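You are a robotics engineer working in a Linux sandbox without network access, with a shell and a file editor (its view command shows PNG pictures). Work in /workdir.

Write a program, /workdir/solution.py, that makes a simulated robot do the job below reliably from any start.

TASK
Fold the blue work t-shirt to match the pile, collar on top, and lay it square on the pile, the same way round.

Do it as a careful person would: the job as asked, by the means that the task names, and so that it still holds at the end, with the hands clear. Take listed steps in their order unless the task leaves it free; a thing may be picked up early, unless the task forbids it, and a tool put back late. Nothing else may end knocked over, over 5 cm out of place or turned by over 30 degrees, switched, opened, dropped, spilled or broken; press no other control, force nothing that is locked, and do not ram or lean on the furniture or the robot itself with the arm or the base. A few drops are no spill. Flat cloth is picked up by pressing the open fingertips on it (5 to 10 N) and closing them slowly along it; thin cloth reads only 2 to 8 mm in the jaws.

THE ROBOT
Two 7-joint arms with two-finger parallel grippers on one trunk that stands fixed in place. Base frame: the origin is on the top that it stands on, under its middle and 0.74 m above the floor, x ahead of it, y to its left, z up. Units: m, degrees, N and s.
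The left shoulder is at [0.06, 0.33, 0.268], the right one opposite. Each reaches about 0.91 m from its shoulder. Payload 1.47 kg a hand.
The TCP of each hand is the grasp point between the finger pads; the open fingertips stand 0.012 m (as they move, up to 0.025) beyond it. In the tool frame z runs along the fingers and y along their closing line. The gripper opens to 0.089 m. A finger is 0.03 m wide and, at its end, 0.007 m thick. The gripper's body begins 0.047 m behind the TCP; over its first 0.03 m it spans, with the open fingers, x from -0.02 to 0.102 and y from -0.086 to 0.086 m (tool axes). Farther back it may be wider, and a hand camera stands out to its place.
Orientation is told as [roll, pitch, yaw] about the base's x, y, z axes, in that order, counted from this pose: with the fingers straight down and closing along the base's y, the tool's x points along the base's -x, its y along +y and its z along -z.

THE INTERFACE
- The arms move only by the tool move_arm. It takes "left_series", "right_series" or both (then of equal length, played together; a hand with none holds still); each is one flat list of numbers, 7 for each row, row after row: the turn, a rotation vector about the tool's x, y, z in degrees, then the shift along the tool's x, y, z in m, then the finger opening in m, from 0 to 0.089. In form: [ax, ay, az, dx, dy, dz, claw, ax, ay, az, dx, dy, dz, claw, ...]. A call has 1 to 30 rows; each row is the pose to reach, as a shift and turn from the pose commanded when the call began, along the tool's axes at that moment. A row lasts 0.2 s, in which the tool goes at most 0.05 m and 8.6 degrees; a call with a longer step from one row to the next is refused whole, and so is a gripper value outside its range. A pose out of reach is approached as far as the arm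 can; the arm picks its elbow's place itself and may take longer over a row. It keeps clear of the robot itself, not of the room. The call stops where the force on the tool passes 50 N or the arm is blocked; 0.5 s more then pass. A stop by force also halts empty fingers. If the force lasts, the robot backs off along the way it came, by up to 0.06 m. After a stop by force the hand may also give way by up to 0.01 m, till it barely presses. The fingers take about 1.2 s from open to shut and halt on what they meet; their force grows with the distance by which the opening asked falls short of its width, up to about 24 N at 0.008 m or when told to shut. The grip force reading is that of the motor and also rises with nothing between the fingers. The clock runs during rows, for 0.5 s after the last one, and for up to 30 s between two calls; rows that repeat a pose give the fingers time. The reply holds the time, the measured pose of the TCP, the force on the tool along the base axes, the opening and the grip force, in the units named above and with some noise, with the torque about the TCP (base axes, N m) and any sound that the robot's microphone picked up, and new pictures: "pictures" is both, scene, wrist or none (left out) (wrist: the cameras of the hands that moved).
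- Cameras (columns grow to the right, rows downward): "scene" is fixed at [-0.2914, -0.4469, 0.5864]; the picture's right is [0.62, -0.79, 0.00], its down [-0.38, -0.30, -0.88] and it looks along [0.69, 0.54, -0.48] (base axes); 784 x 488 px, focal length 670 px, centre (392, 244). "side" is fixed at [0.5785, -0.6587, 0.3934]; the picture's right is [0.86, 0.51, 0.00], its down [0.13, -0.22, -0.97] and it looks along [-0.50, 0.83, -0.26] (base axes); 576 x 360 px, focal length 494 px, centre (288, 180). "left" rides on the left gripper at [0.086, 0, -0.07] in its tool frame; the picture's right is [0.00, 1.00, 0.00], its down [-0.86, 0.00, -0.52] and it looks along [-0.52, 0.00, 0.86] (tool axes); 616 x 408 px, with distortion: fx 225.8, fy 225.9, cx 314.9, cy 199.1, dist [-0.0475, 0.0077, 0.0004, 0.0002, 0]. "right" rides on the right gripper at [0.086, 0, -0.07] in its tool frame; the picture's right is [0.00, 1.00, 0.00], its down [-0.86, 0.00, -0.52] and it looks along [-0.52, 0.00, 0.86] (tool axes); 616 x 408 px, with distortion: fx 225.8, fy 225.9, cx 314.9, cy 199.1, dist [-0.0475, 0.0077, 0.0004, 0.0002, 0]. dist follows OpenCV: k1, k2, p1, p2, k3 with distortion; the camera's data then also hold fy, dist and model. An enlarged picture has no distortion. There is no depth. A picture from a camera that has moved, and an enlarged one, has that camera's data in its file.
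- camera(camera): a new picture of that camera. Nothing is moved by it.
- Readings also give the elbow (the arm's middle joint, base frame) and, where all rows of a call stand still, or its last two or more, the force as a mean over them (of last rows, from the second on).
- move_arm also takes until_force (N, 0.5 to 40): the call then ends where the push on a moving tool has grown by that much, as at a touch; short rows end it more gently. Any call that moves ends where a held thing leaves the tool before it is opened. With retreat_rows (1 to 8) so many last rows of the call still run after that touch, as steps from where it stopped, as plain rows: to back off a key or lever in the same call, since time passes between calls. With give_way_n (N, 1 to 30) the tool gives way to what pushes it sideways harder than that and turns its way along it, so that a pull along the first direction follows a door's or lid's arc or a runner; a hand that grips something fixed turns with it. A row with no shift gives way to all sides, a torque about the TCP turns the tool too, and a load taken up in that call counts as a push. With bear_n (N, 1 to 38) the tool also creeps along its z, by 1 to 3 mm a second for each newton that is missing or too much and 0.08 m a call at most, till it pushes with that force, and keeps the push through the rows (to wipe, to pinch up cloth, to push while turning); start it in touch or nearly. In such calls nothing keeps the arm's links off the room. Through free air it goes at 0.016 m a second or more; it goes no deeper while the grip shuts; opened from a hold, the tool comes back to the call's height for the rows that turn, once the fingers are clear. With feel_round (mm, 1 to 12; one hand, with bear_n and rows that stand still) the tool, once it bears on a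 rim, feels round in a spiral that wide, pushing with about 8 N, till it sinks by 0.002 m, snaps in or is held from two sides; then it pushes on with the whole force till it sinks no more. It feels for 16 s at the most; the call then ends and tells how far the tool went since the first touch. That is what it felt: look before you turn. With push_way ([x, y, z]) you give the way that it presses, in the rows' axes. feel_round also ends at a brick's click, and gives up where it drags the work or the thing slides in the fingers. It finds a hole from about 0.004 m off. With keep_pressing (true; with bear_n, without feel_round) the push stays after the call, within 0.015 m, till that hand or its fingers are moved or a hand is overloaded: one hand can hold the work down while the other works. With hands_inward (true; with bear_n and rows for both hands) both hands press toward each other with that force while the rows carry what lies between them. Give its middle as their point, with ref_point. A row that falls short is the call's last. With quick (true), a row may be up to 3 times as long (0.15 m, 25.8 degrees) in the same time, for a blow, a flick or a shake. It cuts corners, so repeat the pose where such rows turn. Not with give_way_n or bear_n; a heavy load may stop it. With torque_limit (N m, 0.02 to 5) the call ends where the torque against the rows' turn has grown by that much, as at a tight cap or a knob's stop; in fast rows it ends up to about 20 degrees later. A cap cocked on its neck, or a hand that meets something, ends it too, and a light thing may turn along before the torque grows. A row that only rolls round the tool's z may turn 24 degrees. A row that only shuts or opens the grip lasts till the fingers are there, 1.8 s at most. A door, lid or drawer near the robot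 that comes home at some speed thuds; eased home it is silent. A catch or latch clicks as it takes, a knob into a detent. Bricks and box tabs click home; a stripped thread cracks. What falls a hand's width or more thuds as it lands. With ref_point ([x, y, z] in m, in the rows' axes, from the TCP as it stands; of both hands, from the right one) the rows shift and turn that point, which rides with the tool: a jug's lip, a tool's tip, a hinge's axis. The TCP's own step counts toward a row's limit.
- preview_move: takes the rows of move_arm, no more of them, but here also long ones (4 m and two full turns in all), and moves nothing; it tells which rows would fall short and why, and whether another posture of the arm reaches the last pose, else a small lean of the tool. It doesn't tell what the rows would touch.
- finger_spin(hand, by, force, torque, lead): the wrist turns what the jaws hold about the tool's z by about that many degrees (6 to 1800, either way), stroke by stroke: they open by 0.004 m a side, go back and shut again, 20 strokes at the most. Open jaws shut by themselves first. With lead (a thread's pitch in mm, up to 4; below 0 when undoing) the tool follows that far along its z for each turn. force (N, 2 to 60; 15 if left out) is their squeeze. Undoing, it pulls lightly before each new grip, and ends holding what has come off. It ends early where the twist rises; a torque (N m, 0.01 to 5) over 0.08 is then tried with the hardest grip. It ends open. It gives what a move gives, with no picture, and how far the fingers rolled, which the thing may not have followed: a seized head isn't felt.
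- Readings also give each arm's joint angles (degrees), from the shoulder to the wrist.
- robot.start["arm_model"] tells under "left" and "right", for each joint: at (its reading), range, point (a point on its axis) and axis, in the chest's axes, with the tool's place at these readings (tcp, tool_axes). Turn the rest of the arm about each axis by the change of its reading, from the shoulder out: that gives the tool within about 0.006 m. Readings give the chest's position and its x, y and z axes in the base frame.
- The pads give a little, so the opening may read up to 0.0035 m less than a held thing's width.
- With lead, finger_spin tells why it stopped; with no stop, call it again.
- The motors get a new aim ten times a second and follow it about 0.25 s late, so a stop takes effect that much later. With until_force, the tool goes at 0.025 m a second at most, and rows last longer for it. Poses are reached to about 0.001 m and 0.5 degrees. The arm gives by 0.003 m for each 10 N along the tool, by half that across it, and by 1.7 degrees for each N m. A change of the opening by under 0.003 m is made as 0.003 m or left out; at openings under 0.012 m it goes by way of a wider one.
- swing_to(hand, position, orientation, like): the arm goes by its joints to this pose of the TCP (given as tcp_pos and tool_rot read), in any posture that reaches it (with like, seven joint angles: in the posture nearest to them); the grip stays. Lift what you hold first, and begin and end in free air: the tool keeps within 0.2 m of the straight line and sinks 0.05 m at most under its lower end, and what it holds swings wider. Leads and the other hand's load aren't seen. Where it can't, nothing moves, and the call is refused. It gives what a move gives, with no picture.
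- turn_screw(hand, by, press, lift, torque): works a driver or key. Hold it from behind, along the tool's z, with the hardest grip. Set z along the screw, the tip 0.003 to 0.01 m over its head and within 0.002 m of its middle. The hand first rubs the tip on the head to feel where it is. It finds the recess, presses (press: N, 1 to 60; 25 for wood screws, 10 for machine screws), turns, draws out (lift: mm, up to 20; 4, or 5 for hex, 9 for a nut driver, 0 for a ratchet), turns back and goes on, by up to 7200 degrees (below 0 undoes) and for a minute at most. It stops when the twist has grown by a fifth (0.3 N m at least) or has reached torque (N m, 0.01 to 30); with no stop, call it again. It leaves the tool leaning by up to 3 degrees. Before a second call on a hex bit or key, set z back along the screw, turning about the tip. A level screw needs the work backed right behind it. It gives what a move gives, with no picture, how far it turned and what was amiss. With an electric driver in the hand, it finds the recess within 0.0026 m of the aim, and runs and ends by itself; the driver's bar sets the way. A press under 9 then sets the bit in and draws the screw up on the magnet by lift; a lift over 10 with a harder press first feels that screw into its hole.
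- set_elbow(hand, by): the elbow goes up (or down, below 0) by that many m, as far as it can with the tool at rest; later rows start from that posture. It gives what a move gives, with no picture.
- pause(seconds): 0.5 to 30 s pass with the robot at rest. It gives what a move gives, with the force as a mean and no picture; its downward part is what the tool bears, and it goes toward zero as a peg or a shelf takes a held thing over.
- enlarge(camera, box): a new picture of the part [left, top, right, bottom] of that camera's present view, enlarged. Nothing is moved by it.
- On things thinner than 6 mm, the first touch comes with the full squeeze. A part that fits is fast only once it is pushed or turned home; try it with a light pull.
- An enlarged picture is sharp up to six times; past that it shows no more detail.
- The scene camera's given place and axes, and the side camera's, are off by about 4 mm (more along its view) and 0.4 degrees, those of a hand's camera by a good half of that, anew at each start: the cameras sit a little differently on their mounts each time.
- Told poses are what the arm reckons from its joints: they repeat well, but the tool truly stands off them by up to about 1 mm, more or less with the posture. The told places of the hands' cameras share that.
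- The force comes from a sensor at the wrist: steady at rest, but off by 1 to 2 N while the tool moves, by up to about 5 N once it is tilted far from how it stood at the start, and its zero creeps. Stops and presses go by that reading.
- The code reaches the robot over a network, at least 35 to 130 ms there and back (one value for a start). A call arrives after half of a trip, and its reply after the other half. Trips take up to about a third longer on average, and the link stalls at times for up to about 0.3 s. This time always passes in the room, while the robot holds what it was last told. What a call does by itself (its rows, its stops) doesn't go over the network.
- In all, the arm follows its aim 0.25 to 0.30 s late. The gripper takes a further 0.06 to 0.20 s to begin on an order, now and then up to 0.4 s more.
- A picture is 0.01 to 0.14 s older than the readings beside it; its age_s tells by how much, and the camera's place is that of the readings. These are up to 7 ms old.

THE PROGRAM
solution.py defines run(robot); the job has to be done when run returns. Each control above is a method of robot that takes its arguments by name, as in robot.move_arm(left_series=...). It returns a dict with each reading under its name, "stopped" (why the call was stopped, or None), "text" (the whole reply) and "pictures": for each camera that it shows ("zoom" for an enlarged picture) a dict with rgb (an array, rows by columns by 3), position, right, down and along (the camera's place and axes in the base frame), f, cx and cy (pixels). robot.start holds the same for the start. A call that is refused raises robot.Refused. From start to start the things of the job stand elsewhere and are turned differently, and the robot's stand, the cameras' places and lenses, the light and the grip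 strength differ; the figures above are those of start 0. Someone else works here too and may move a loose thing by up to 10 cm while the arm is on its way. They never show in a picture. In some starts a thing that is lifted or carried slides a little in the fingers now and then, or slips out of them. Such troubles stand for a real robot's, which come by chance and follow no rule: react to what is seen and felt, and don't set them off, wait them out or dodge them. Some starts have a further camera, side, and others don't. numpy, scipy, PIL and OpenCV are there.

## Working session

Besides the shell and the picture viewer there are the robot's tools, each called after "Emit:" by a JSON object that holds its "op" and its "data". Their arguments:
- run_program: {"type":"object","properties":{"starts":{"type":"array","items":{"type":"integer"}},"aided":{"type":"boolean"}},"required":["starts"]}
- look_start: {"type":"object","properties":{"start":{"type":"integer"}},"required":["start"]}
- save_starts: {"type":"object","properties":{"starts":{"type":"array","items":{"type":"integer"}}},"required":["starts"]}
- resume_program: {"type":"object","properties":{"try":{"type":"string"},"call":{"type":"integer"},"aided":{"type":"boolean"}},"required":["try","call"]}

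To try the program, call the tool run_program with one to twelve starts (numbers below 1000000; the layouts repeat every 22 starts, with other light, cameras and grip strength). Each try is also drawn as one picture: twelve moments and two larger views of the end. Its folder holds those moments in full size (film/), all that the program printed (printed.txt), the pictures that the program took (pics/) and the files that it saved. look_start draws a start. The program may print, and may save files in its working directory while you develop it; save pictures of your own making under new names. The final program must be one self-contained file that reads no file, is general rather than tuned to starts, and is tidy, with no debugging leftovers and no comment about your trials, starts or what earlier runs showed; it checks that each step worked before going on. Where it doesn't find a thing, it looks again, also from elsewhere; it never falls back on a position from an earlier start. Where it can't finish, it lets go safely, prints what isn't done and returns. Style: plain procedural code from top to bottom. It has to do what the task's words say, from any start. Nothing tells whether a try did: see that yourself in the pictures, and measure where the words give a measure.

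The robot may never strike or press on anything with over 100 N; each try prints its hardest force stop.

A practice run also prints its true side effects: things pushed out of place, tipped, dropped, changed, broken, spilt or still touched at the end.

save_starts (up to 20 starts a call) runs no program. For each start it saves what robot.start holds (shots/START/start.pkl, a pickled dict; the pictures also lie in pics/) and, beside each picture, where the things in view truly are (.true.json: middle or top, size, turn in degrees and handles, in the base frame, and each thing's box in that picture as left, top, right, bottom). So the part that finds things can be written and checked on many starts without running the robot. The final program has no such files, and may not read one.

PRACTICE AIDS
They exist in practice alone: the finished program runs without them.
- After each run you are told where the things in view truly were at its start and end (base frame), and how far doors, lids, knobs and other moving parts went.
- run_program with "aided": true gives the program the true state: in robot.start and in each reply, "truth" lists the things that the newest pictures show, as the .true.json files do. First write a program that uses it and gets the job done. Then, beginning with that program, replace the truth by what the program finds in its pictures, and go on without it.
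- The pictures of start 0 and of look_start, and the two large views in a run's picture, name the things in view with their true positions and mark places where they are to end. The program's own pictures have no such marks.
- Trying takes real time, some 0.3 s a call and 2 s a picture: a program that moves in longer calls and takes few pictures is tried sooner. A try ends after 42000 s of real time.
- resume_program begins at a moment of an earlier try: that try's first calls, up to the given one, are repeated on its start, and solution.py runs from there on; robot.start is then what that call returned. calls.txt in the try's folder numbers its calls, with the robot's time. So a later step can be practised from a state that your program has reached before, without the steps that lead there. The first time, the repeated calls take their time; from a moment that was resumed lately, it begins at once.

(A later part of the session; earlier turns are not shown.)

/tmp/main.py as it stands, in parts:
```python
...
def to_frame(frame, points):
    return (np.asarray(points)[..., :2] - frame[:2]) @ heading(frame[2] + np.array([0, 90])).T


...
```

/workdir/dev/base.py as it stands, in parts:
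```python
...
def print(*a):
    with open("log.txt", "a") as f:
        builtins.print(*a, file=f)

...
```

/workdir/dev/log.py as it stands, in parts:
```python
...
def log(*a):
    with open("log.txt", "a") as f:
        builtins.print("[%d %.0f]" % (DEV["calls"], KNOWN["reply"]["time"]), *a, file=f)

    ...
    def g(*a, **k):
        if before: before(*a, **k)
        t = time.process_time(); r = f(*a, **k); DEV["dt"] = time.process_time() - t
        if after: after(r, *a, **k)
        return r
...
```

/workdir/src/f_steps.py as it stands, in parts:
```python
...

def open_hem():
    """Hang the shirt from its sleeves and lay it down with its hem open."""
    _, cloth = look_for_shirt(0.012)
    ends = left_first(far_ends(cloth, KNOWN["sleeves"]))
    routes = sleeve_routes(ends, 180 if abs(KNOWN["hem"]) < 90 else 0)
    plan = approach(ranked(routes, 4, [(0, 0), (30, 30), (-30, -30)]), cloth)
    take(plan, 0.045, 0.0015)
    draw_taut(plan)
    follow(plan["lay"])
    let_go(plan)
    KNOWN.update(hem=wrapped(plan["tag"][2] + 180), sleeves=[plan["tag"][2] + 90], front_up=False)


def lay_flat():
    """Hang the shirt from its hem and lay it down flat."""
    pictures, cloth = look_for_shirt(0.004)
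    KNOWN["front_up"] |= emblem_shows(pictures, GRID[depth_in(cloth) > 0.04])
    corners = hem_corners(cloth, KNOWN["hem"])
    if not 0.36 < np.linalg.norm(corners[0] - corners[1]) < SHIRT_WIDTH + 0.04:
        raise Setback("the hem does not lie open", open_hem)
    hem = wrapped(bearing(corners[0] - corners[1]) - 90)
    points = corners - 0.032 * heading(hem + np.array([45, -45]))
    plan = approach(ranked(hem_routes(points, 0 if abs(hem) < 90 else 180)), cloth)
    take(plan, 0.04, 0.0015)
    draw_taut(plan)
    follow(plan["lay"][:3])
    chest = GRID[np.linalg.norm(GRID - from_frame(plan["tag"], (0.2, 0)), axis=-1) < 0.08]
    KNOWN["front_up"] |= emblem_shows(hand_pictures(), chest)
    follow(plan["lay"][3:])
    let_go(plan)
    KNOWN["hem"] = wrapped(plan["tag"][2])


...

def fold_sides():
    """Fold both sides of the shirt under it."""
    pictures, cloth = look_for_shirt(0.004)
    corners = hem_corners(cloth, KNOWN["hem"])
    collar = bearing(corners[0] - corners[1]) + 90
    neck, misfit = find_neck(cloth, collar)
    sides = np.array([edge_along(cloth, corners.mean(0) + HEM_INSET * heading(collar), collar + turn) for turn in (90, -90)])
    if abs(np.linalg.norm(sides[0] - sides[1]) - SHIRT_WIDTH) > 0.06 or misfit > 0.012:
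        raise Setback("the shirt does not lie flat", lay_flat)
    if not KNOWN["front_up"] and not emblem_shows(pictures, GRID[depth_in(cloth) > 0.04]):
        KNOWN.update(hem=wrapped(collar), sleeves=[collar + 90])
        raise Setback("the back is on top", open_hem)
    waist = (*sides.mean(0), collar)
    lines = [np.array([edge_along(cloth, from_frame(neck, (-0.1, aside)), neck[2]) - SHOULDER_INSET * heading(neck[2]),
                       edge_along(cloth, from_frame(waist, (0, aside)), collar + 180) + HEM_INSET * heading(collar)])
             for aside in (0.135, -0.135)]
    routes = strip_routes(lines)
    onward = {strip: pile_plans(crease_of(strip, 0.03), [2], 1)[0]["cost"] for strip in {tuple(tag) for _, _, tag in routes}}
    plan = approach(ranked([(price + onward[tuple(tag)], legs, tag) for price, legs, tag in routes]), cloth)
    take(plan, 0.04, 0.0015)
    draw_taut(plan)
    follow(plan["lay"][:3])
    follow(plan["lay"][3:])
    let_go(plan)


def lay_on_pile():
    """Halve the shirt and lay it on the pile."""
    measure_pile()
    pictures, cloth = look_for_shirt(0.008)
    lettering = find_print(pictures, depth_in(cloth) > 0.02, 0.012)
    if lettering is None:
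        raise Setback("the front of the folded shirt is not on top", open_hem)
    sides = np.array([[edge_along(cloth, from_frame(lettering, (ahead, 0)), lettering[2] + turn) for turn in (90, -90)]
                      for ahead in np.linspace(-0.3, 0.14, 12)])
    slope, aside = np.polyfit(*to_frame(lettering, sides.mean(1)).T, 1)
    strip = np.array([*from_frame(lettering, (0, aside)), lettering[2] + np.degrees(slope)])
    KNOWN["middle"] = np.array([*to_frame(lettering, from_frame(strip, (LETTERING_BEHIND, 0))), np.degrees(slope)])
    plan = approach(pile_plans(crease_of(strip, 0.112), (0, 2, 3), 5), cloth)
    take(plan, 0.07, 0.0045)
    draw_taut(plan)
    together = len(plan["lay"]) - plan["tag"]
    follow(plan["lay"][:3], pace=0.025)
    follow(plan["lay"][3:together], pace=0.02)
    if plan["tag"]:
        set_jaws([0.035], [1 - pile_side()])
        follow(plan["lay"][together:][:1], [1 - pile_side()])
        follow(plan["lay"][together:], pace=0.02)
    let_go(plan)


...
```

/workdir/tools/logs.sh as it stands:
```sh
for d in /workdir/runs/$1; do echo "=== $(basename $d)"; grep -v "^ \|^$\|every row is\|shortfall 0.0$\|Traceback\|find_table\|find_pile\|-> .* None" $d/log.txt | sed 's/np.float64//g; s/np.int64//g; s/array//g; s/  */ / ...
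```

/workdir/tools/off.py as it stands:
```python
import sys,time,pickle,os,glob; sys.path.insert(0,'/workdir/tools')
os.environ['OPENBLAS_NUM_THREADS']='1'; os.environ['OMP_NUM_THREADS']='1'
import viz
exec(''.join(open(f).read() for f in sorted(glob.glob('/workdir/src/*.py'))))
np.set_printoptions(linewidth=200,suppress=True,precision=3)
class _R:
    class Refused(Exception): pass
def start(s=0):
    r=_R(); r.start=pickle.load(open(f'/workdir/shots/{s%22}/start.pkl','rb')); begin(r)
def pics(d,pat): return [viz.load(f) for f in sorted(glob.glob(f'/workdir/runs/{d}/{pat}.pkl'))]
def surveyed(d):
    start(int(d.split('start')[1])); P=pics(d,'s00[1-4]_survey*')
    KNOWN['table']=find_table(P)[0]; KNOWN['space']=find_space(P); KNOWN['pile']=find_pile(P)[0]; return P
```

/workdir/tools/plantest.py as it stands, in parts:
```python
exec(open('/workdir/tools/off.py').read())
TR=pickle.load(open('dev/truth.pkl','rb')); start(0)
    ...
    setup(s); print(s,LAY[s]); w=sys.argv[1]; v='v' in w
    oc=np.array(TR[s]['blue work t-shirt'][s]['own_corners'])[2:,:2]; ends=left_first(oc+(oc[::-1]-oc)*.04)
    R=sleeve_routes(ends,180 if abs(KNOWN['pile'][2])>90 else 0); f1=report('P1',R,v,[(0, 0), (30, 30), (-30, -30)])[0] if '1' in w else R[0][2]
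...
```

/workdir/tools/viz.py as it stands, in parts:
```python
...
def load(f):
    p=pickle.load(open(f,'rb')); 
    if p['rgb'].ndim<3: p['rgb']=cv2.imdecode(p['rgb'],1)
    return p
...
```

View /workdir/view/a.jpg

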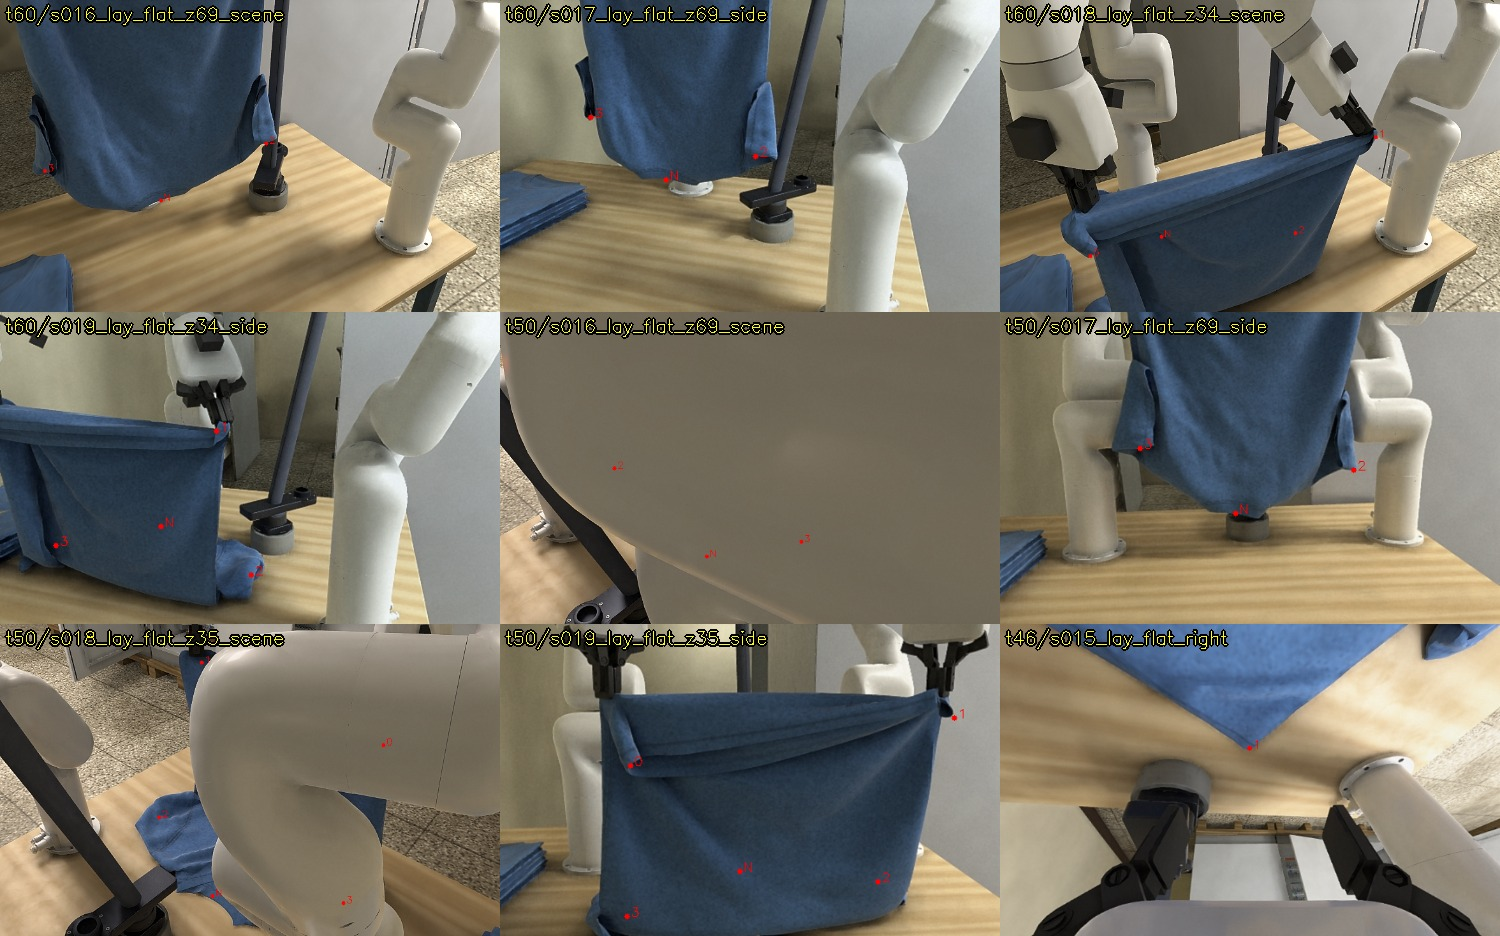

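```bash
cd /workdir && cat > tools/lands.py <<'E'
# truth of corners and neck in the frames that P1..P3 aimed at
exec(open('/workdir/tools/off.py').read())
R={}
for d in sorted(sum([glob.glob('runs/'+a) for a in sys.argv[1].split(',')],[])):
    L=open(d+'/log.txt').read()
    for step,nxt in (('open_hem','lay_flat'),('lay_flat','fold_sides'),('fold_sides','lay_on_pile')):
        m=re.search('== '+step+r'.*?plans [^\n]*\[([^\]]*)\]\n',L,re.S); fs=sorted(glob.glob(f'{d}/s*_{nxt}_*T.pkl'))
        T=[t for f in fs[:3] for t in pickle.load(open(f,'rb'))['truth'] or [] if t['name'].startswith('blue')]
        if not m or not T: continue
        F=np.array(m.group(1).split(),float); t=T[0]; g=lambda q:'%4d%5d%4d'%tuple(np.r_[to_frame(F,np.array(q)),q[2]]*1000)
        R.setdefault(step,[]).append(d[5:].replace('start','').ljust(7)+' | '.join(map(g,t['own_corners']+[t['neck']]))+(' '+' '.join(g(q)[:9] for q in t['corners']) if step=='fold_sides' else ''))
for k in R:
    if len(sys.argv)<3 or sys.argv[2] in k: print(k,'hem0 hem1 cuff2 cuff3 neck',*R[k],sep='\n')
E
python3 tools/lands.py '020*,021*'
```

```text
open_hem
hem0 hem1 cuff2 cuff3 neck
020_27  275 -280   2 |  391  167   2 |  112  284  22 |  -47 -241  24 |  -20   31   2
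020_45  407 -208   2 |  371  268   2 |  124  263  45 |   85 -275   4 |  136    6  27
020_46  428  129   3 |  108  461   1 | -110  332  13 |  230 -103  10 |   39   89   8
020_50  395  -92   9 |  380  357   2 |   40  399   5 |   61 -204   7 |   38  119   2
020_52  357 -301   2 |  406  165   2 |   78  259   5 |   58 -347  10 |  -15  -29   2
020_60  440 -156 -36 |  349  294   2 |   87  319  16 |  147 -263  48 |   26   25   2
021_22  -72  210   2 |  -19 -251   1 |  254 -259  12 |  249  298  13 |  301   -7   2
021_27  -59  230   2 |  -43 -232   2 |  246 -263  18 |  228  329  18 |  332    0   2
021_29  -48  205   7 |  -31 -246   2 |  252 -280  12 |  215  280  29 |  294   -3  24
021_46  -34  212   2 |  -39 -247   3 |  238 -306  19 |  229  308  23 |  318    1   2
021_50  -81  199 -82 |  -64 -258   2 |  287 -298   5 |  249  326   1 |  255  -21   2
021_60  -60  200 -57 |    2 -248   3 |  267 -247  21 |  244  271  12 |  326   -7   2
lay_flat
hem0 hem1 cuff2 cuff3 neck
020_27  401 -248   2 |  414  227   2 |   41  226  21 |  120 -243   1 |  -19  -26   9
020_45  411 -235   4 |  416  214   2 |   85  219   1 |  105 -242   1 |   -2   -9   9
020_46  362 -163   2 |  413  228   2 |  121  190   1 |  125 -259   1 |  -42  -19   2
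020_50  388 -219   2 |  406  226  12 |   53  190  26 |  123 -217   3 |   11   32   2
020_52  404 -237   2 |  409  231  12 |   96  225   1 |  121 -238   8 |   17   -8   2
020_60  421 -224   2 |  409  228 -12 |   61  222  22 |  133 -255  26 |    2  -54  10
021_22  397 -220   1 |  403  234 -13 |  125  254   5 |  143 -226   1 |   10    2   2
021_27  412 -231   7 |  417  213   2 |   74  260   1 |  123 -239   1 |  -18  -29   2
021_29  382 -194   2 |  413  187   2 |  104  199   1 |  169 -264   1 |  -26  -57   2
021_50  324 -162   5 |  403  226  -8 |  122  220   2 |  193 -233   1 |   42  -36   2
021_60  397 -212   2 |  403  216  -8 |  130  208   1 |  169 -247   9 |   -1  -74   2
fold_sides
hem0 hem1 cuff2 cuff3 neck
020_27 -349   84   2 | -349  -64   2 |  175   48   5 |  164  -62   1 |  311   10   2 -334  151 -345 -135  300 -128  311  116
020_45 -337   93   2 | -332  -67   2 |  204   42  18 |  158  -62   1 |  324   11   2  305 -128  339   83 -336  143 -323 -136
020_46 -308   61   2 | -326  -59   2 |  182   63  15 |  167  -29   1 |  318   17   2  310 -101  334   93 -339  111 -345 -135
020_50 -347   80   4 | -338  -61   2 |  189   40  11 |  156  -55   1 |  311   17   2 -333  156 -350 -134  301 -126  329   88
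020_52 -334   57  13 | -339  -33   2 |  172   61   1 |  175  -51  10 |  319   -6   2 -354  126 -341 -136  338  -83  310  126
021_22 -358   91   2 | -335  -80   1 |  171    4  16 |  131  -64   1 |  302    7   2 -353  154 -346 -122  284 -131  292  119
021_27 -347   91   6 | -331  -68   4 |  173   62   1 |  182  -51   8 |  319    0   2  307 -134  311  128 -351  127 -331 -157
021_29 -316   63   2 | -336  -69  15 |  178   37   7 |  162  -50   1 |  321    0   2 -349 -121  306 -122  309  130 -296  147
021_50 -328   60   2 | -344  -70   2 |  182    4   8 |  130  -69   1 |  296    8   2  282  114 -334  141 -359 -134  271 -138
```

```bash
cd /workdir && cat src/a_head.py src/b_plan.py
```

```text
"""Fold the t-shirt like those on the pile and lay it on top of them.

The shirt is handled four times, each time with both hands:
1. It is hung from its sleeves and laid down so that the hem lies open.
2. It is hung from the hem and laid down front up, with the shoulders flat.
3. It is hung from one side fold and laid down over the other: a strip as wide as the pile.
4. The strip is hung from its middle, which halves it, and is laid on the pile, collar first.

Places are in the base frame, in m and degrees. Pairs are in the order left hand, right hand.
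"""
import itertools
import re

import cv2
import numpy as np
from scipy import ndimage, sparse
from scipy.linalg import block_diag
from scipy.spatial.transform import Rotation, Slerp

HANDS = ("left", "right")
WIDE_OPEN = 0.089
FINGERTIP = 0.0246

SHIRT_LENGTH = 0.685
SHIRT_WIDTH = 0.48
FOLDED = np.array([0.35, 0.275])
LETTERING_BEHIND = 0.072
PILE_HEIGHT = 0.06
TABLE = np.array([1.2, 0.7])

# Maps of the workplace, as seen from above, have a value for each of these places.
CELL = 0.002
GRID = np.stack(np.meshgrid(np.arange(-0.5, 1.1, CELL), np.arange(-1.0, 1.0, CELL), indexing="ij"), -1)

# What the program knows: the robot, its last reply, its arms, the table and the pile.
KNOWN = {}


class Setback(Exception):
    """A step did not work."""


# ---------------------------------------------------------------- plane geometry

def heading(angle):
    return np.stack([np.cos(np.radians(angle)), np.sin(np.radians(angle))], -1)


def bearing(vector):
    return np.degrees(np.arctan2(vector[..., 1], vector[..., 0]))


def wrapped(angle):
    return (angle + 180) % 360 - 180


def from_frame(frame, points):
    """Table places of points given as (ahead, leftward) in a frame (x, y, angle)."""
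    frame, points = np.asarray(frame, float), np.asarray(points, float)
    return (frame[..., :2] + points[..., :1] * heading(frame[..., 2])
            + points[..., 1:2] * heading(frame[..., 2] + 90))


def to_frame(frame, points):
    return (np.asarray(points)[..., :2] - frame[:2]) @ heading(frame[2] + np.array([0, 90])).T


def mirrored(points):
    return np.array([(ahead, sign * aside) for ahead, aside in points for sign in (1, -1)])


def outside(frame, size, points):
    """How far points lie outside a rectangle about a frame; below zero inside it."""
    over = np.abs(to_frame(frame, points)) - size / 2
    return np.linalg.norm(np.maximum(over, 0), axis=-1) + np.minimum(over.max(-1), 0)


def looked_up(values, points):
    """The values of a map at some points."""
    cells = (points[..., :2] - GRID[0, 0]) / CELL
    return ndimage.map_coordinates(values, np.moveaxis(cells, -1, 0), order=1, mode="nearest")


# ---------------------------------------------------------------- planning for the arms

# The robot as balls. Those of the left arm: the joint they ride on, their place from it
# with all joints at zero, and their radius. The right arm is its mirror image.
ARM_BALLS = np.array([
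    [0, .005, .012, 0, .057], [1, 0, -.07, 0, .064], [1, .005, -.07, .1, .064], [1, 0, 0, .11, .053],
    [1, 0, 0, .19, .05], [2, .047, -.028, 0, .055], [3, 0, .072, -.005, .056], [3, -.071, .062, .076, .057],
    [3, -.08, 0, .08, .055], [3, -.075, 0, .15, .051], [4, 0, .01, -.13, .042], [4, 0, .053, -.07, .036],
    [4, 0, .048, 0, .047], [5, 0, -.013, 0, .047], [5, -.076, 0, -.005, .045], [5, -.076, 0, .06, .045],
    [6, 0, 0, .035, .05], [6, 0, .035, .087, .03], [6, 0, -.035, .087, .03], [6, -.05, 0, .03, .015],
    [6, -.088, 0, .075, .022], [6, .045, 0, .045, .027], [6, 0, 0, .14, .02]])
RIDES_ON, RADII = ARM_BALLS[:, 0].astype(int), ARM_BALLS[:, 4]
STAND_BALLS = np.array([[.06, y, z, .062] for y in (.33, -.33) for z in (.03, .1, .17)]
                       + [[0, 0, .04, .055], [.05, 0, .1, .04], [-.05, 0, .1, .055]]
                       + [[.018 - .24 * z, 0, z, .027] for z in np.arange(.16, .85, .05)]
                       + [[-.18, y, .85, .05] for y in (.045, -.045)])
MARGIN = 0.018

# How firmly an aim holds a hand to its place, to level fingertips, to its twist, to its lean
# and to its distance from the other hand.
EXACT = (300, 60, 60, 60, 0)
PASSING = (300, 0, 0, 30, 0)
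PINCHING = (500, 60, 30, 3, 0)
PLUCKING = (300, 60, 1.5, 3, 0)
LAYING = (200, 3, 6, 1, 500)
CARRYING = (50, 1, 3.5, 0.7, 500)
LEAVING = (30, 1, 2, 0.7, 0)


def aim(tip, facing, firmness, lean=0.0):
    """A hand's aim: its fingertips' place, the bearing of its camera side and its lean that way."""
    return np.array([*tip, facing, lean, *firmness], float)


def aimed_axes(aims):
    turns = np.stack([aims[..., 3], -aims[..., 4]], -1).reshape(-1, 2)
    axes = Rotation.from_euler("ZY", turns, degrees=True).as_matrix() * [1, -1, -1]
    return axes.reshape(aims.shape[:-1] + (3, 3))


def arm_chain(side, angles):
    """Joint places, the links' turns, fingertip and tool axes of one arm for rows of joint angles."""
    model = KNOWN["arms"][side]
    turn, shift = np.tile(np.eye(3), (len(angles), 1, 1)), KNOWN["chest"]
    places, turns = [], []
    for axis, point, change in zip(model["axis"], model["point"], (angles - model["at"]).T):
        places.append(turn @ point + shift)
        turn = turn @ Rotation.from_rotvec(np.outer(change, axis), degrees=True).as_matrix()
        turns.append(turn)
        shift = places[-1] - turn @ point
    tool = turn @ model["tool_axes"].T
    return np.stack(places, 1), np.stack(turns, 1), turn @ model["tcp"] + shift + FINGERTIP * tool[:, :, 2], tool


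def held_point(tip, tool):
    """Held cloth hangs from a place a little behind the tips of leaning fingers, toward their upper edge."""
    return tip + np.concatenate([-0.014 * tool[..., :2, 2], 0.005 * tool[..., 2:, 0] ** 2], -1)


def overlap(balls, radii, others, other_radii):
    """How deep each ball lies in the others."""
    squares = ((balls ** 2).sum(-1)[..., None] + (others ** 2).sum(-1)[..., None, :]
               - 2 * balls @ np.swapaxes(others, -1, -2))
    depths = np.maximum(radii[:, None] + other_radii - np.sqrt(np.abs(squares)), 0)
    return np.sqrt(np.einsum("...i,...i", depths, depths))


def faults(postures, aims, margin):
    """All that is amiss with each posture of both arms: missed aims, joint limits and lack of room."""
    wanted, padded = aimed_axes(aims), RADII + margin
    terms, both, tips = [], [], []
    for side in (0, 1):
        angles, firmness = postures[:, side], aims[:, side, 5:]
        places, turns, tip, tool = arm_chain(side, angles)
        tip = np.where(firmness[:, 4:] > 0, held_point(tip, tool), tip)
        askew = tool - wanted[:, side]
        terms += [firmness[:, :1] * (tip - aims[:, side, :3]), firmness[:, 1:2] * askew[:, 2:, 1],
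                  firmness[:, 2:3] * askew[:, :2, 1], firmness[:, 3:4] * askew[:, :, 2]]
        low, high = KNOWN["arms"][side]["range"].T + min(margin / MARGIN, 1) * np.array([[8, 8, 8, 38, 8, 8, 8], [-8] * 7])
        terms += [0.5 * (angles - np.clip(angles, low, high)), 0.004 * angles[:, [2, 4]] * (margin > 0)]
        balls = places[:, RIDES_ON] + np.einsum("nbij,bj->nbi", turns[:, RIDES_ON], KNOWN["arms"][side]["balls"])
        off_pile = np.hypot(np.maximum(outside(KNOWN["pile"], FOLDED + 0.03, balls), 0),
                            np.maximum(balls[..., 2] - PILE_HEIGHT, 0))
        terms += [100 * np.maximum(padded - 0.003 - np.minimum(balls[..., 2], off_pile), 0),
                  170 * np.maximum(padded[4:] - looked_up(KNOWN["space"], balls[:, 4:]), 0),
                  150 * overlap(balls[:, 4:], padded[4:], STAND_BALLS[:, :3], STAND_BALLS[:, 3]),
                  150 * overlap(balls[:, 11:], RADII[11:] + min(margin, MARGIN), balls[:, :5], RADII[:5])]
        both.append(balls)
        tips.append(tip)
    stretch = np.linalg.norm(tips[0] - tips[1], axis=1) - np.linalg.norm(aims[:, 0, :3] - aims[:, 1, :3], axis=1)
    terms.append((aims[:, :, 9].min(1) * stretch)[:, None])
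    return np.concatenate(terms + [150 * overlap(both[0], padded, both[1], RADII)], 1)


def step_weights(postures, stiffness):
    """The cost of the steps between postures, as a quadratic form.

    Rows move an arm by the least change of its joints, so a step that swings the elbow about a
    resting tool cannot be had and weighs heavily.
    """
    count = len(postures) - 1
    blocks = np.zeros((count, 2, 7, count, 2, 7))
    for side in (0, 1):
        places, turns, tip, _ = arm_chain(side, (postures[1:, side] + postures[:-1, side]) / 2)
        axes = np.einsum("nkij,kj->nki", turns, KNOWN["arms"][side]["axis"])
        effects = np.concatenate([np.cross(axes, tip[:, None] - places), axes], 2)
        for step, idle in enumerate(np.linalg.svd(effects)[0][:, :, 6]):
            blocks[step, side, :, step, side] = stiffness[0] * np.eye(7) + stiffness[1] * np.outer(idle, idle)
    steps = np.kron(np.diff(np.eye(count + 1), axis=0), np.eye(14))
    return steps.T @ blocks.reshape(14 * count, -1) @ steps


def halved(run):
    """A run of aims or postures with a further one in the middle of each step."""
    return np.insert(run, range(1, len(run)), (run[1:] + run[:-1]) / 2, 0)


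def solve(aims, postures, rounds=25, movable=True, stiffness=(4e-4, 0.06), margin=MARGIN):
    """Improve a run of postures toward a run of aims by damped least squares; gives cost and postures.

    Halfway between two postures only the room counts.
    """
    def cost_of(run):
        return (faults(halved(run), aims, margin) ** 2).sum() + run.ravel() @ weights @ run.ravel()

    count, damping = len(aims), 0.03
    aims = np.insert(aims, range(1, count), 0, 0)
    halving = sparse.kron(halved(np.eye(count)), sparse.eye(14), "csr")
    free = np.repeat(np.broadcast_to(movable, (count, 2)), 7)
    nudges = 0.01 * np.eye(15)[:, 1:].reshape(15, 2, 7)
    for _ in range(rounds):
        weights = step_weights(postures, stiffness)
        nudged = (halved(postures)[:, None] + nudges).reshape(-1, 2, 7)
        terms = faults(nudged, np.repeat(aims, 15, 0), margin).reshape(len(aims), 15, -1)
        slopes = (terms[:, 1:] - terms[:, :1]) / 0.01
        gradient = halving.T @ (slopes @ terms[:, 0, :, None]).ravel() + weights @ postures.ravel()
        curvature = halving.T @ block_diag(*(slopes @ slopes.transpose(0, 2, 1))) @ halving + weights
        curvature = curvature[np.ix_(free, free)]
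        cost = cost_of(postures)
        while damping < 1e3:
            better = postures.copy()
            better.ravel()[free] -= np.linalg.solve(curvature + damping * np.eye(free.sum()), gradient[free])
            if cost_of(better) < cost:
                postures, damping = better, damping / 3
                break
            damping *= 5
        else:
            break
    return cost_of(postures), postures


def first_guess(aims, swivels=(0, 0)):
    """Postures near the aims, with each elbow straight above its arm or swivelled outward by an angle."""
    bends = np.array(list(itertools.product(range(-100, 100, 8), range(36, 174, 8), range(-10, 170, 8))))
    samples = np.zeros((len(bends), 7))
    samples[:, [1, 3, 5]] = bends
    postures = np.zeros((len(aims), 2, 7))
    for side in (0, 1):
        places, _, tip, tool = arm_chain(side, samples)
        way = aims[:, side, :2] - places[0, 0, :2]
        misses = np.hypot(tip[:, 0] - places[0, 0, 0] - np.linalg.norm(way, axis=1)[:, None], tip[:, 2] - aims[:, side, 2:3])
        misses += np.maximum(0.15 - np.hypot(places[:, 4, 0] - places[0, 0, 0], np.maximum(places[:, 4, 2] - 0.3, 0)), 0)
        postures[:, side] = samples[np.argmin(12 * misses + np.abs(tool[:, 0, 2] - 0.15) + tool[:, 2, 2], 1)]
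        sense = KNOWN["arms"][side]["axis"][0, 2]
        postures[:, side, 0] = sense * bearing(way)
        postures[:, side, 6] = np.clip(sense * np.unwrap(wrapped(bearing(way) - aims[:, side, 3]), period=360), -165, 165)
        if swivels[side]:
            places = arm_chain(side, postures[:, side])[0]
            line = places[:, 4] - places[:, 0]
            swivel = sense * swivels[side] * line / np.linalg.norm(line, axis=1)[:, None]
            upper_arm = Rotation.from_euler("ZYZ", postures[:, side, :3] * [sense, 1, 1], degrees=True)
            angles = (Rotation.from_rotvec(swivel, degrees=True) * upper_arm).as_euler("ZYZ", degrees=True)
            postures[:, side, :3] = (angles * [sense, -1, sense] + [270, 180, 90]) % 360 - [90, 180, 270]
            postures[:, side, 4] = -swivels[side]
    return postures


def crowding(run, margin):
    """The worst lack of room anywhere along a run of postures."""
    run = halved(halved(run))
    return (faults(run, np.zeros((len(run), 2, 10)), margin) ** 2).sum(1).max()
```

```bash
cd /workdir && cat src/c_move.py src/d_see.py
```

```text
# ---------------------------------------------------------------- moving

def call(control, **arguments):
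    """Use a control of the robot and keep its readings."""
    reply = getattr(KNOWN["robot"], control)(**arguments)
    if "left_tcp_pos" in reply:
        KNOWN["reply"] = reply
    return reply


def readings(name):
    return np.array([KNOWN["reply"][f"{hand}_{name}"] for hand in HANDS], float)


def pose_now(side):
    """The TCP and the tool's axes as last read."""
    return (readings("tcp_pos")[side],
            Rotation.from_euler("xyz", readings("tool_rot")[side], degrees=True).as_matrix() * [-1, 1, -1])


def rows_through(postures, sides, pace, turn):
    """The series that lead the hands through the poses of a run of postures, in rows of that size at most."""
    shifts, turns = [], []
    for side in sides:
        place, axes = pose_now(side)
        _, _, tips, tools = arm_chain(side, postures[:, side])
        shifts.append(np.r_[[np.zeros(3)], (tips - FINGERTIP * tools[:, :, 2] - place) @ axes])
        turns.append(Rotation.from_matrix(np.r_[[np.eye(3)], axes.T @ tools]))
    sizes = [np.linalg.norm(np.diff(shift, axis=0), axis=1) / pace for shift in shifts]
    sizes += [np.degrees((each[:-1].inv() * each[1:]).magnitude()) / turn for each in turns]
    marks = np.r_[0, np.cumsum(np.max(sizes, 0) // 1 + 1)]
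    rows = np.arange(1, marks[-1] + 1)
    return {f"{HANDS[side]}_series": np.column_stack(
        [Slerp(marks, each)(rows).as_rotvec(degrees=True), *[np.interp(rows, marks, axis) for axis in shift.T],
         np.full(len(rows), KNOWN["jaws"][side])]).ravel().tolist() for side, shift, each in zip(sides, shifts, turns)}


def follow(postures, sides=(0, 1), pace=0.04):
    """Move the hands through a run of postures, in as few calls as will do."""
    while len(postures):
        for count in range(len(postures), 0, -1):
            series = rows_through(postures[:count], sides, pace, 8.2)
            if all(len(rows) <= 30 * 7 for rows in series.values()):
                break
        stopped = call("move_arm", **series)["stopped"]
        if stopped:
            raise Setback(f"a move was stopped: {stopped}")
        postures = postures[count:]


def shortfall(postures, sides):
    """By how much the robot says it would miss the poses of a run of postures."""
    text = call("preview_move", **rows_through(postures, sides, np.inf, np.inf))["text"]
    return max(map(float, re.findall(r"short by (\d+\.?\d*) m", text)), default=0.0)


def set_jaws(openings, sides=(0, 1), **options):
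    """Run the jaws through some openings while the hands stand still."""
    rows = [number for opening in openings for number in (0, 0, 0, 0, 0, 0, float(opening))]
    KNOWN["jaws"][list(sides)] = openings[-1]
    call("move_arm", **{f"{HANDS[side]}_series": rows for side in sides}, **options)


def swing(posture):
    """Swing the arms, one after the other, to a posture in free air."""
    for side in (1, 0):
        if np.abs(readings("joint angles") - posture)[side].max() < 4:
            continue
        _, _, tip, tool = arm_chain(side, posture[None, side])
        turn = Rotation.from_matrix(tool[0] * [-1, 1, -1]).as_euler("xyz", degrees=True)
        stopped = call("swing_to", hand=HANDS[side], position=(tip[0] - FINGERTIP * tool[0, :, 2]).tolist(),
                       orientation=turn.tolist(), like=posture[side].tolist())["stopped"]
        if stopped:
            raise Setback(f"a swing was stopped: {stopped}")


def rest_aims(lean=5.0, outward=0.0):
    """Aims high over the table, from where the hands' cameras overlook it."""
    return np.array([aim((0.365 + 0.003 * lean, 0.24 * sign, 0.525), outward * sign, EXACT, lean) for sign in (1, -1)])


def posture_for(aims):
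    aims = np.array([aims, aims])
    return solve(aims, first_guess(aims))[1][0]


def way_up(posture, steps=8):
    """A run of postures by which rows lead from a posture to the resting places, however the hands face there."""
    aims = np.zeros((steps + 1, 2, 10))
    aims[-1] = [aim(each[:3], 0, PASSING) for each in rest_aims()]
    straight = np.linspace(posture, posture_for(rest_aims()), steps + 1)
    straight[..., 6] = posture[:, 6]
    return solve(aims, straight, 30, np.arange(steps + 1)[:, None] > 0, (2e-3, 1.0), 0.04)[1]


def withdraw():
    """Take both hands, open, to their resting places, unless they are there."""
    KNOWN["jaws"][:] = WIDE_OPEN
    if np.linalg.norm(readings("tcp_pos") - rest_aims()[:, :3], axis=1).max() > 0.1:
        follow(way_up(readings("joint angles"))[1:])


def set_out(posture):
    """Go to a posture by way of the resting places, where elbows and wrists are swung to suit it."""
    withdraw()
    run = way_up(posture)[::-1]
    swing(run[0])
    follow(run[1:])


def hand_pictures(sides=(0, 1)):
    return [call("camera", camera=HANDS[side])["pictures"][HANDS[side]] for side in sides]


def pinch(opening, sides):
    """Press the open fingertips on the cloth and shut them slowly along it."""
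    closing = np.linspace(opening, 0, int(opening / 0.014) + 2)
    set_jaws([opening, opening, *closing], sides, bear_n=6.0)


def check_grip(least, sides):
    for side in sides:
        if readings("gripper_width")[side] < least:
            raise Setback(f"the {HANDS[side]} hand does not hold the cloth")


# ---------------------------------------------------------------- seeing

BLUE = 0.15


def seen_at(picture, values, places, height):
    """Values over a hand's picture, read at places of that height; NaN out of view and behind the open jaws."""
    rays = np.concatenate([places, np.full(places.shape[:-1] + (1,), height)], -1) - picture["position"]
    depth = np.maximum(rays @ picture["along"], 1e-3)
    x, y = np.clip(rays @ picture["right"] / depth, -2.5, 2.5), np.clip(rays @ picture["down"] / depth, -1.5, 1.5)
    hidden = (y > 0.74) | ((y > 0.16) & (np.abs(x) > 0.3) & (np.abs(x) < 0.55 + 1.4 * y))
    k1, k2, p1, p2, k3 = picture.get("dist", [0] * 5)
    square = x * x + y * y
    scale = 1 + square * (k1 + square * (k2 + square * k3))
    column = picture["cx"] + picture["f"] * (x * scale + 2 * p1 * x * y + p2 * (square + 2 * x * x))
    row = picture["cy"] + picture.get("fy", picture["f"]) * (y * scale + p1 * (square + 2 * y * y) + 2 * p2 * x * y)
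    read = ndimage.map_coordinates(values, [row - 0.5, column - 0.5], order=1, cval=np.nan)
    return np.where(hidden, np.nan, read)


def blueness(picture, places, height):
    red, _, blue = np.moveaxis(picture["rgb"].astype(float), 2, 0)
    return seen_at(picture, (blue - red) / (blue + red + 20), places, height)


def blend(pictures, layers, places):
    """One map from a map per picture, each counting most straight under its camera; zero where none sees."""
    weights = np.array([np.isfinite(layer) / (0.05 + ((places - picture["position"][:2]) ** 2).sum(-1)) ** 3
                        for picture, layer in zip(pictures, layers)])
    return (weights * np.nan_to_num(layers)).sum(0) / np.maximum(weights.sum(0), 1e-9)


def blue_map(pictures, places, height):
    return blend(pictures, [blueness(picture, places, height) for picture in pictures], places)


def depth_in(area):
    """How far each cell lies inside an area; below zero outside it."""
    return (ndimage.distance_transform_edt(area) - ndimage.distance_transform_edt(~area)) * CELL


def best_rectangle(scores, size):
    """The frame of the rectangle of that size that gathers the most of a map over the grid, and its mean."""
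    def best_at(angle):
        frame = np.array([0.3, 0.0, angle])
        cells = np.float32((from_frame(frame, patch) - GRID[0, 0]) / CELL)
        means = cv2.blur(cv2.remap(smooth, cells[..., 1], cells[..., 0], cv2.INTER_LINEAR), window,
                         borderType=cv2.BORDER_CONSTANT)
        return means.max(), *from_frame(frame, patch[means >= means.max() - 1e-4].mean(0)), angle

    step = 0.005
    smooth = cv2.GaussianBlur(np.float32(scores), (0, 0), 1.5)
    patch = np.stack(np.meshgrid(*[np.arange(-1.1, 1.1, step)] * 2, indexing="ij"), -1)
    window = tuple(int(side / step) // 2 * 2 + 1 for side in size[::-1])
    rough = max(best_at(angle) for angle in range(0, 180, 2))[3]
    mean, *frame = max(best_at(angle) for angle in rough + np.arange(-2, 2.1, 0.5))
    return np.array(frame), mean


def find_table(pictures):
    """The table is the rectangle across whose edges the warm colour of the wood falls off most."""
    slopes = []
    for picture in pictures:
        tint = blueness(picture, GRID, 0.0)
        slope = np.gradient(ndimage.gaussian_filter(np.where(tint > BLUE, np.nan, tint), 2), CELL)
        slopes.append(slope / np.hypot(np.hypot(*slope), 3.0))
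    outflow = sum(np.gradient(blend(pictures, [slope[axis] for slope in slopes], GRID), CELL, axis=axis)
                  for axis in (0, 1))
    frame, mean = best_rectangle(outflow, TABLE)
    return frame, mean * TABLE.prod() / (2 * TABLE.sum())


def find_space(pictures):
    """How far each cell lies inside the space for the arms: the table, the robot's place and where grainy floor shows."""
    table = outside(KNOWN["table"], TABLE, GRID)
    clear = table < 0.02
    for picture in pictures:
        light = np.log(picture["rgb"].sum(-1) + 30.0)
        grain = ndimage.median_filter(np.abs(ndimage.gaussian_laplace(light, 1.2))[::2, ::2], 7)
        grain = seen_at(picture, cv2.resize(grain, light.shape[::-1]), GRID, 0.0)
        clear |= grain > 1.25 * np.nanmedian(grain[table < 0])
    clear = ndimage.gaussian_filter(clear * 1.0, 0.015 / CELL) > 0.5
    own = np.all(np.abs(GRID) < (0.22, 0.48), -1)
    free = (table < 0) | own | (depth_in(clear) > 0.075)
    return ndimage.gaussian_filter(depth_in(free), 3)


def find_pile(pictures):
    """The pile is the blue rectangle; its frame points to the collar, away from the lettering."""
    tint = blue_map(pictures, GRID, PILE_HEIGHT - 0.01)
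    frame, filled = best_rectangle(ndimage.binary_fill_holes(tint > BLUE), FOLDED)
    inner = outside(frame, FOLDED, GRID) < -0.045
    printed = inner & (tint < 0.7 * np.median(tint[inner]))
    if printed.sum() < 50:
        return frame, 0.0
    if to_frame(frame, GRID[printed])[:, 0].mean() > 0:
        frame[2] = wrapped(frame[2] + 180)
    return frame, filled


def find_shirt(pictures, height):
    """The cells that the shirt covers: the largest blue patch on the table beside the pile, if there is one."""
    tint = blue_map(pictures, GRID, height)
    tint[(outside(KNOWN["table"], TABLE, GRID) > 0.04) | (outside(KNOWN["pile"], FOLDED, GRID) < 0.025)] = 0
    patches, count = ndimage.label(ndimage.binary_opening(tint > BLUE, iterations=2))
    areas = np.bincount(patches.ravel())[1:] * CELL ** 2
    if not count or areas.max() < 0.02:
        return None
    return ndimage.binary_fill_holes(patches == 1 + areas.argmax())


def farthest(cloth, angle):
    """The point of the shirt that lies farthest toward a bearing."""
    points = GRID[cloth]
    reach = points @ heading(angle)
    return points[reach > reach.max() - CELL].mean(0)


def far_ends(cloth, bearings):
    """Places just inside the two ends of the shirt, along that one of some bearings in which it is longest."""
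    points = GRID[cloth]
    angle = max(bearings, key=lambda angle: np.ptp(points @ heading(angle)))
    ends = [farthest(cloth, angle), farthest(cloth, angle + 180)]
    return np.array([points[np.linalg.norm(points - end, axis=1) < 0.048].mean(0) for end in ends])


def hem_corners(cloth, angle):
    """The corners of a hem that lies toward a bearing: the one to the left of that way, then the other."""
    return np.array([farthest(cloth, angle + 32), farthest(cloth, angle - 32)])


def find_neck(cloth, angle):
    """The frame between the tips of a collar that lies toward a bearing, and how far the outline there is off its shape."""
    shape = mirrored([(-0.017, 0.02), (-0.011, 0.05), (-0.001, 0.074), (-0.013, 0.095), (-0.023, 0.12), (-0.036, 0.15)])
    middle = GRID[cloth].mean(0)
    tries = np.mgrid[-0.04:0.02:0.002, -0.1:0.1:0.002, -24:25:2].reshape(3, -1).T
    tries[:, 0] += (farthest(cloth, angle) - middle) @ heading(angle)
    frames = np.c_[from_frame((*middle, angle), tries), angle + tries[:, 2]]
    misfits = np.abs(looked_up(depth_in(cloth), from_frame(frames[:, None], shape))).mean(1)
    return frames[misfits.argmin()], misfits.min()


def edge_along(cloth, start, angle):
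    """Where the shirt ends, going from a place on it toward a bearing."""
    ray = start + np.arange(0, 0.5, 0.001)[:, None] * heading(angle)
    return ray[np.argmax(looked_up(cloth * 1.0, ray) < 0.5)]


def emblem_shows(pictures, places):
    """Whether the yellow emblem of the shirt's front shows at any of some places on the cloth."""
    return np.sum(blue_map(pictures, places, 0.005) < 0) > 12


def find_print(pictures, area, height):
    """The frame of the chest print within an area: the middle of its lettering, pointing to the yellow emblem."""
    tint = blue_map(pictures, GRID[area], height)
    places, pale = GRID[area][tint < 0.72 * np.median(tint)], tint[tint < 0.72 * np.median(tint)]
    if len(places) < 200 or pale.min() > -0.05:
        return None
    emblem = np.median(places[pale < pale.min() / 2], 0)
    letters = places[np.linalg.norm(places - emblem, axis=1) > 0.045]
    counts = [(np.sum(np.abs((letters - emblem) @ heading(angle) + 0.058) < 0.014), angle) for angle in range(360)]
    letters = letters[np.abs((letters - emblem) @ heading(max(counts)[1]) + 0.058) < 0.02]
    if len(letters) < 100:
        return None
    across = np.linalg.svd(letters - letters.mean(0), full_matrices=False)[2][1]
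    frame = np.array([*letters.mean(0), bearing(across * np.sign(across @ (emblem - letters.mean(0))))])
    frame[:2] = from_frame(frame, (0, np.percentile(to_frame(frame, letters)[:, 1], [2, 98]).mean()))
    return frame
```

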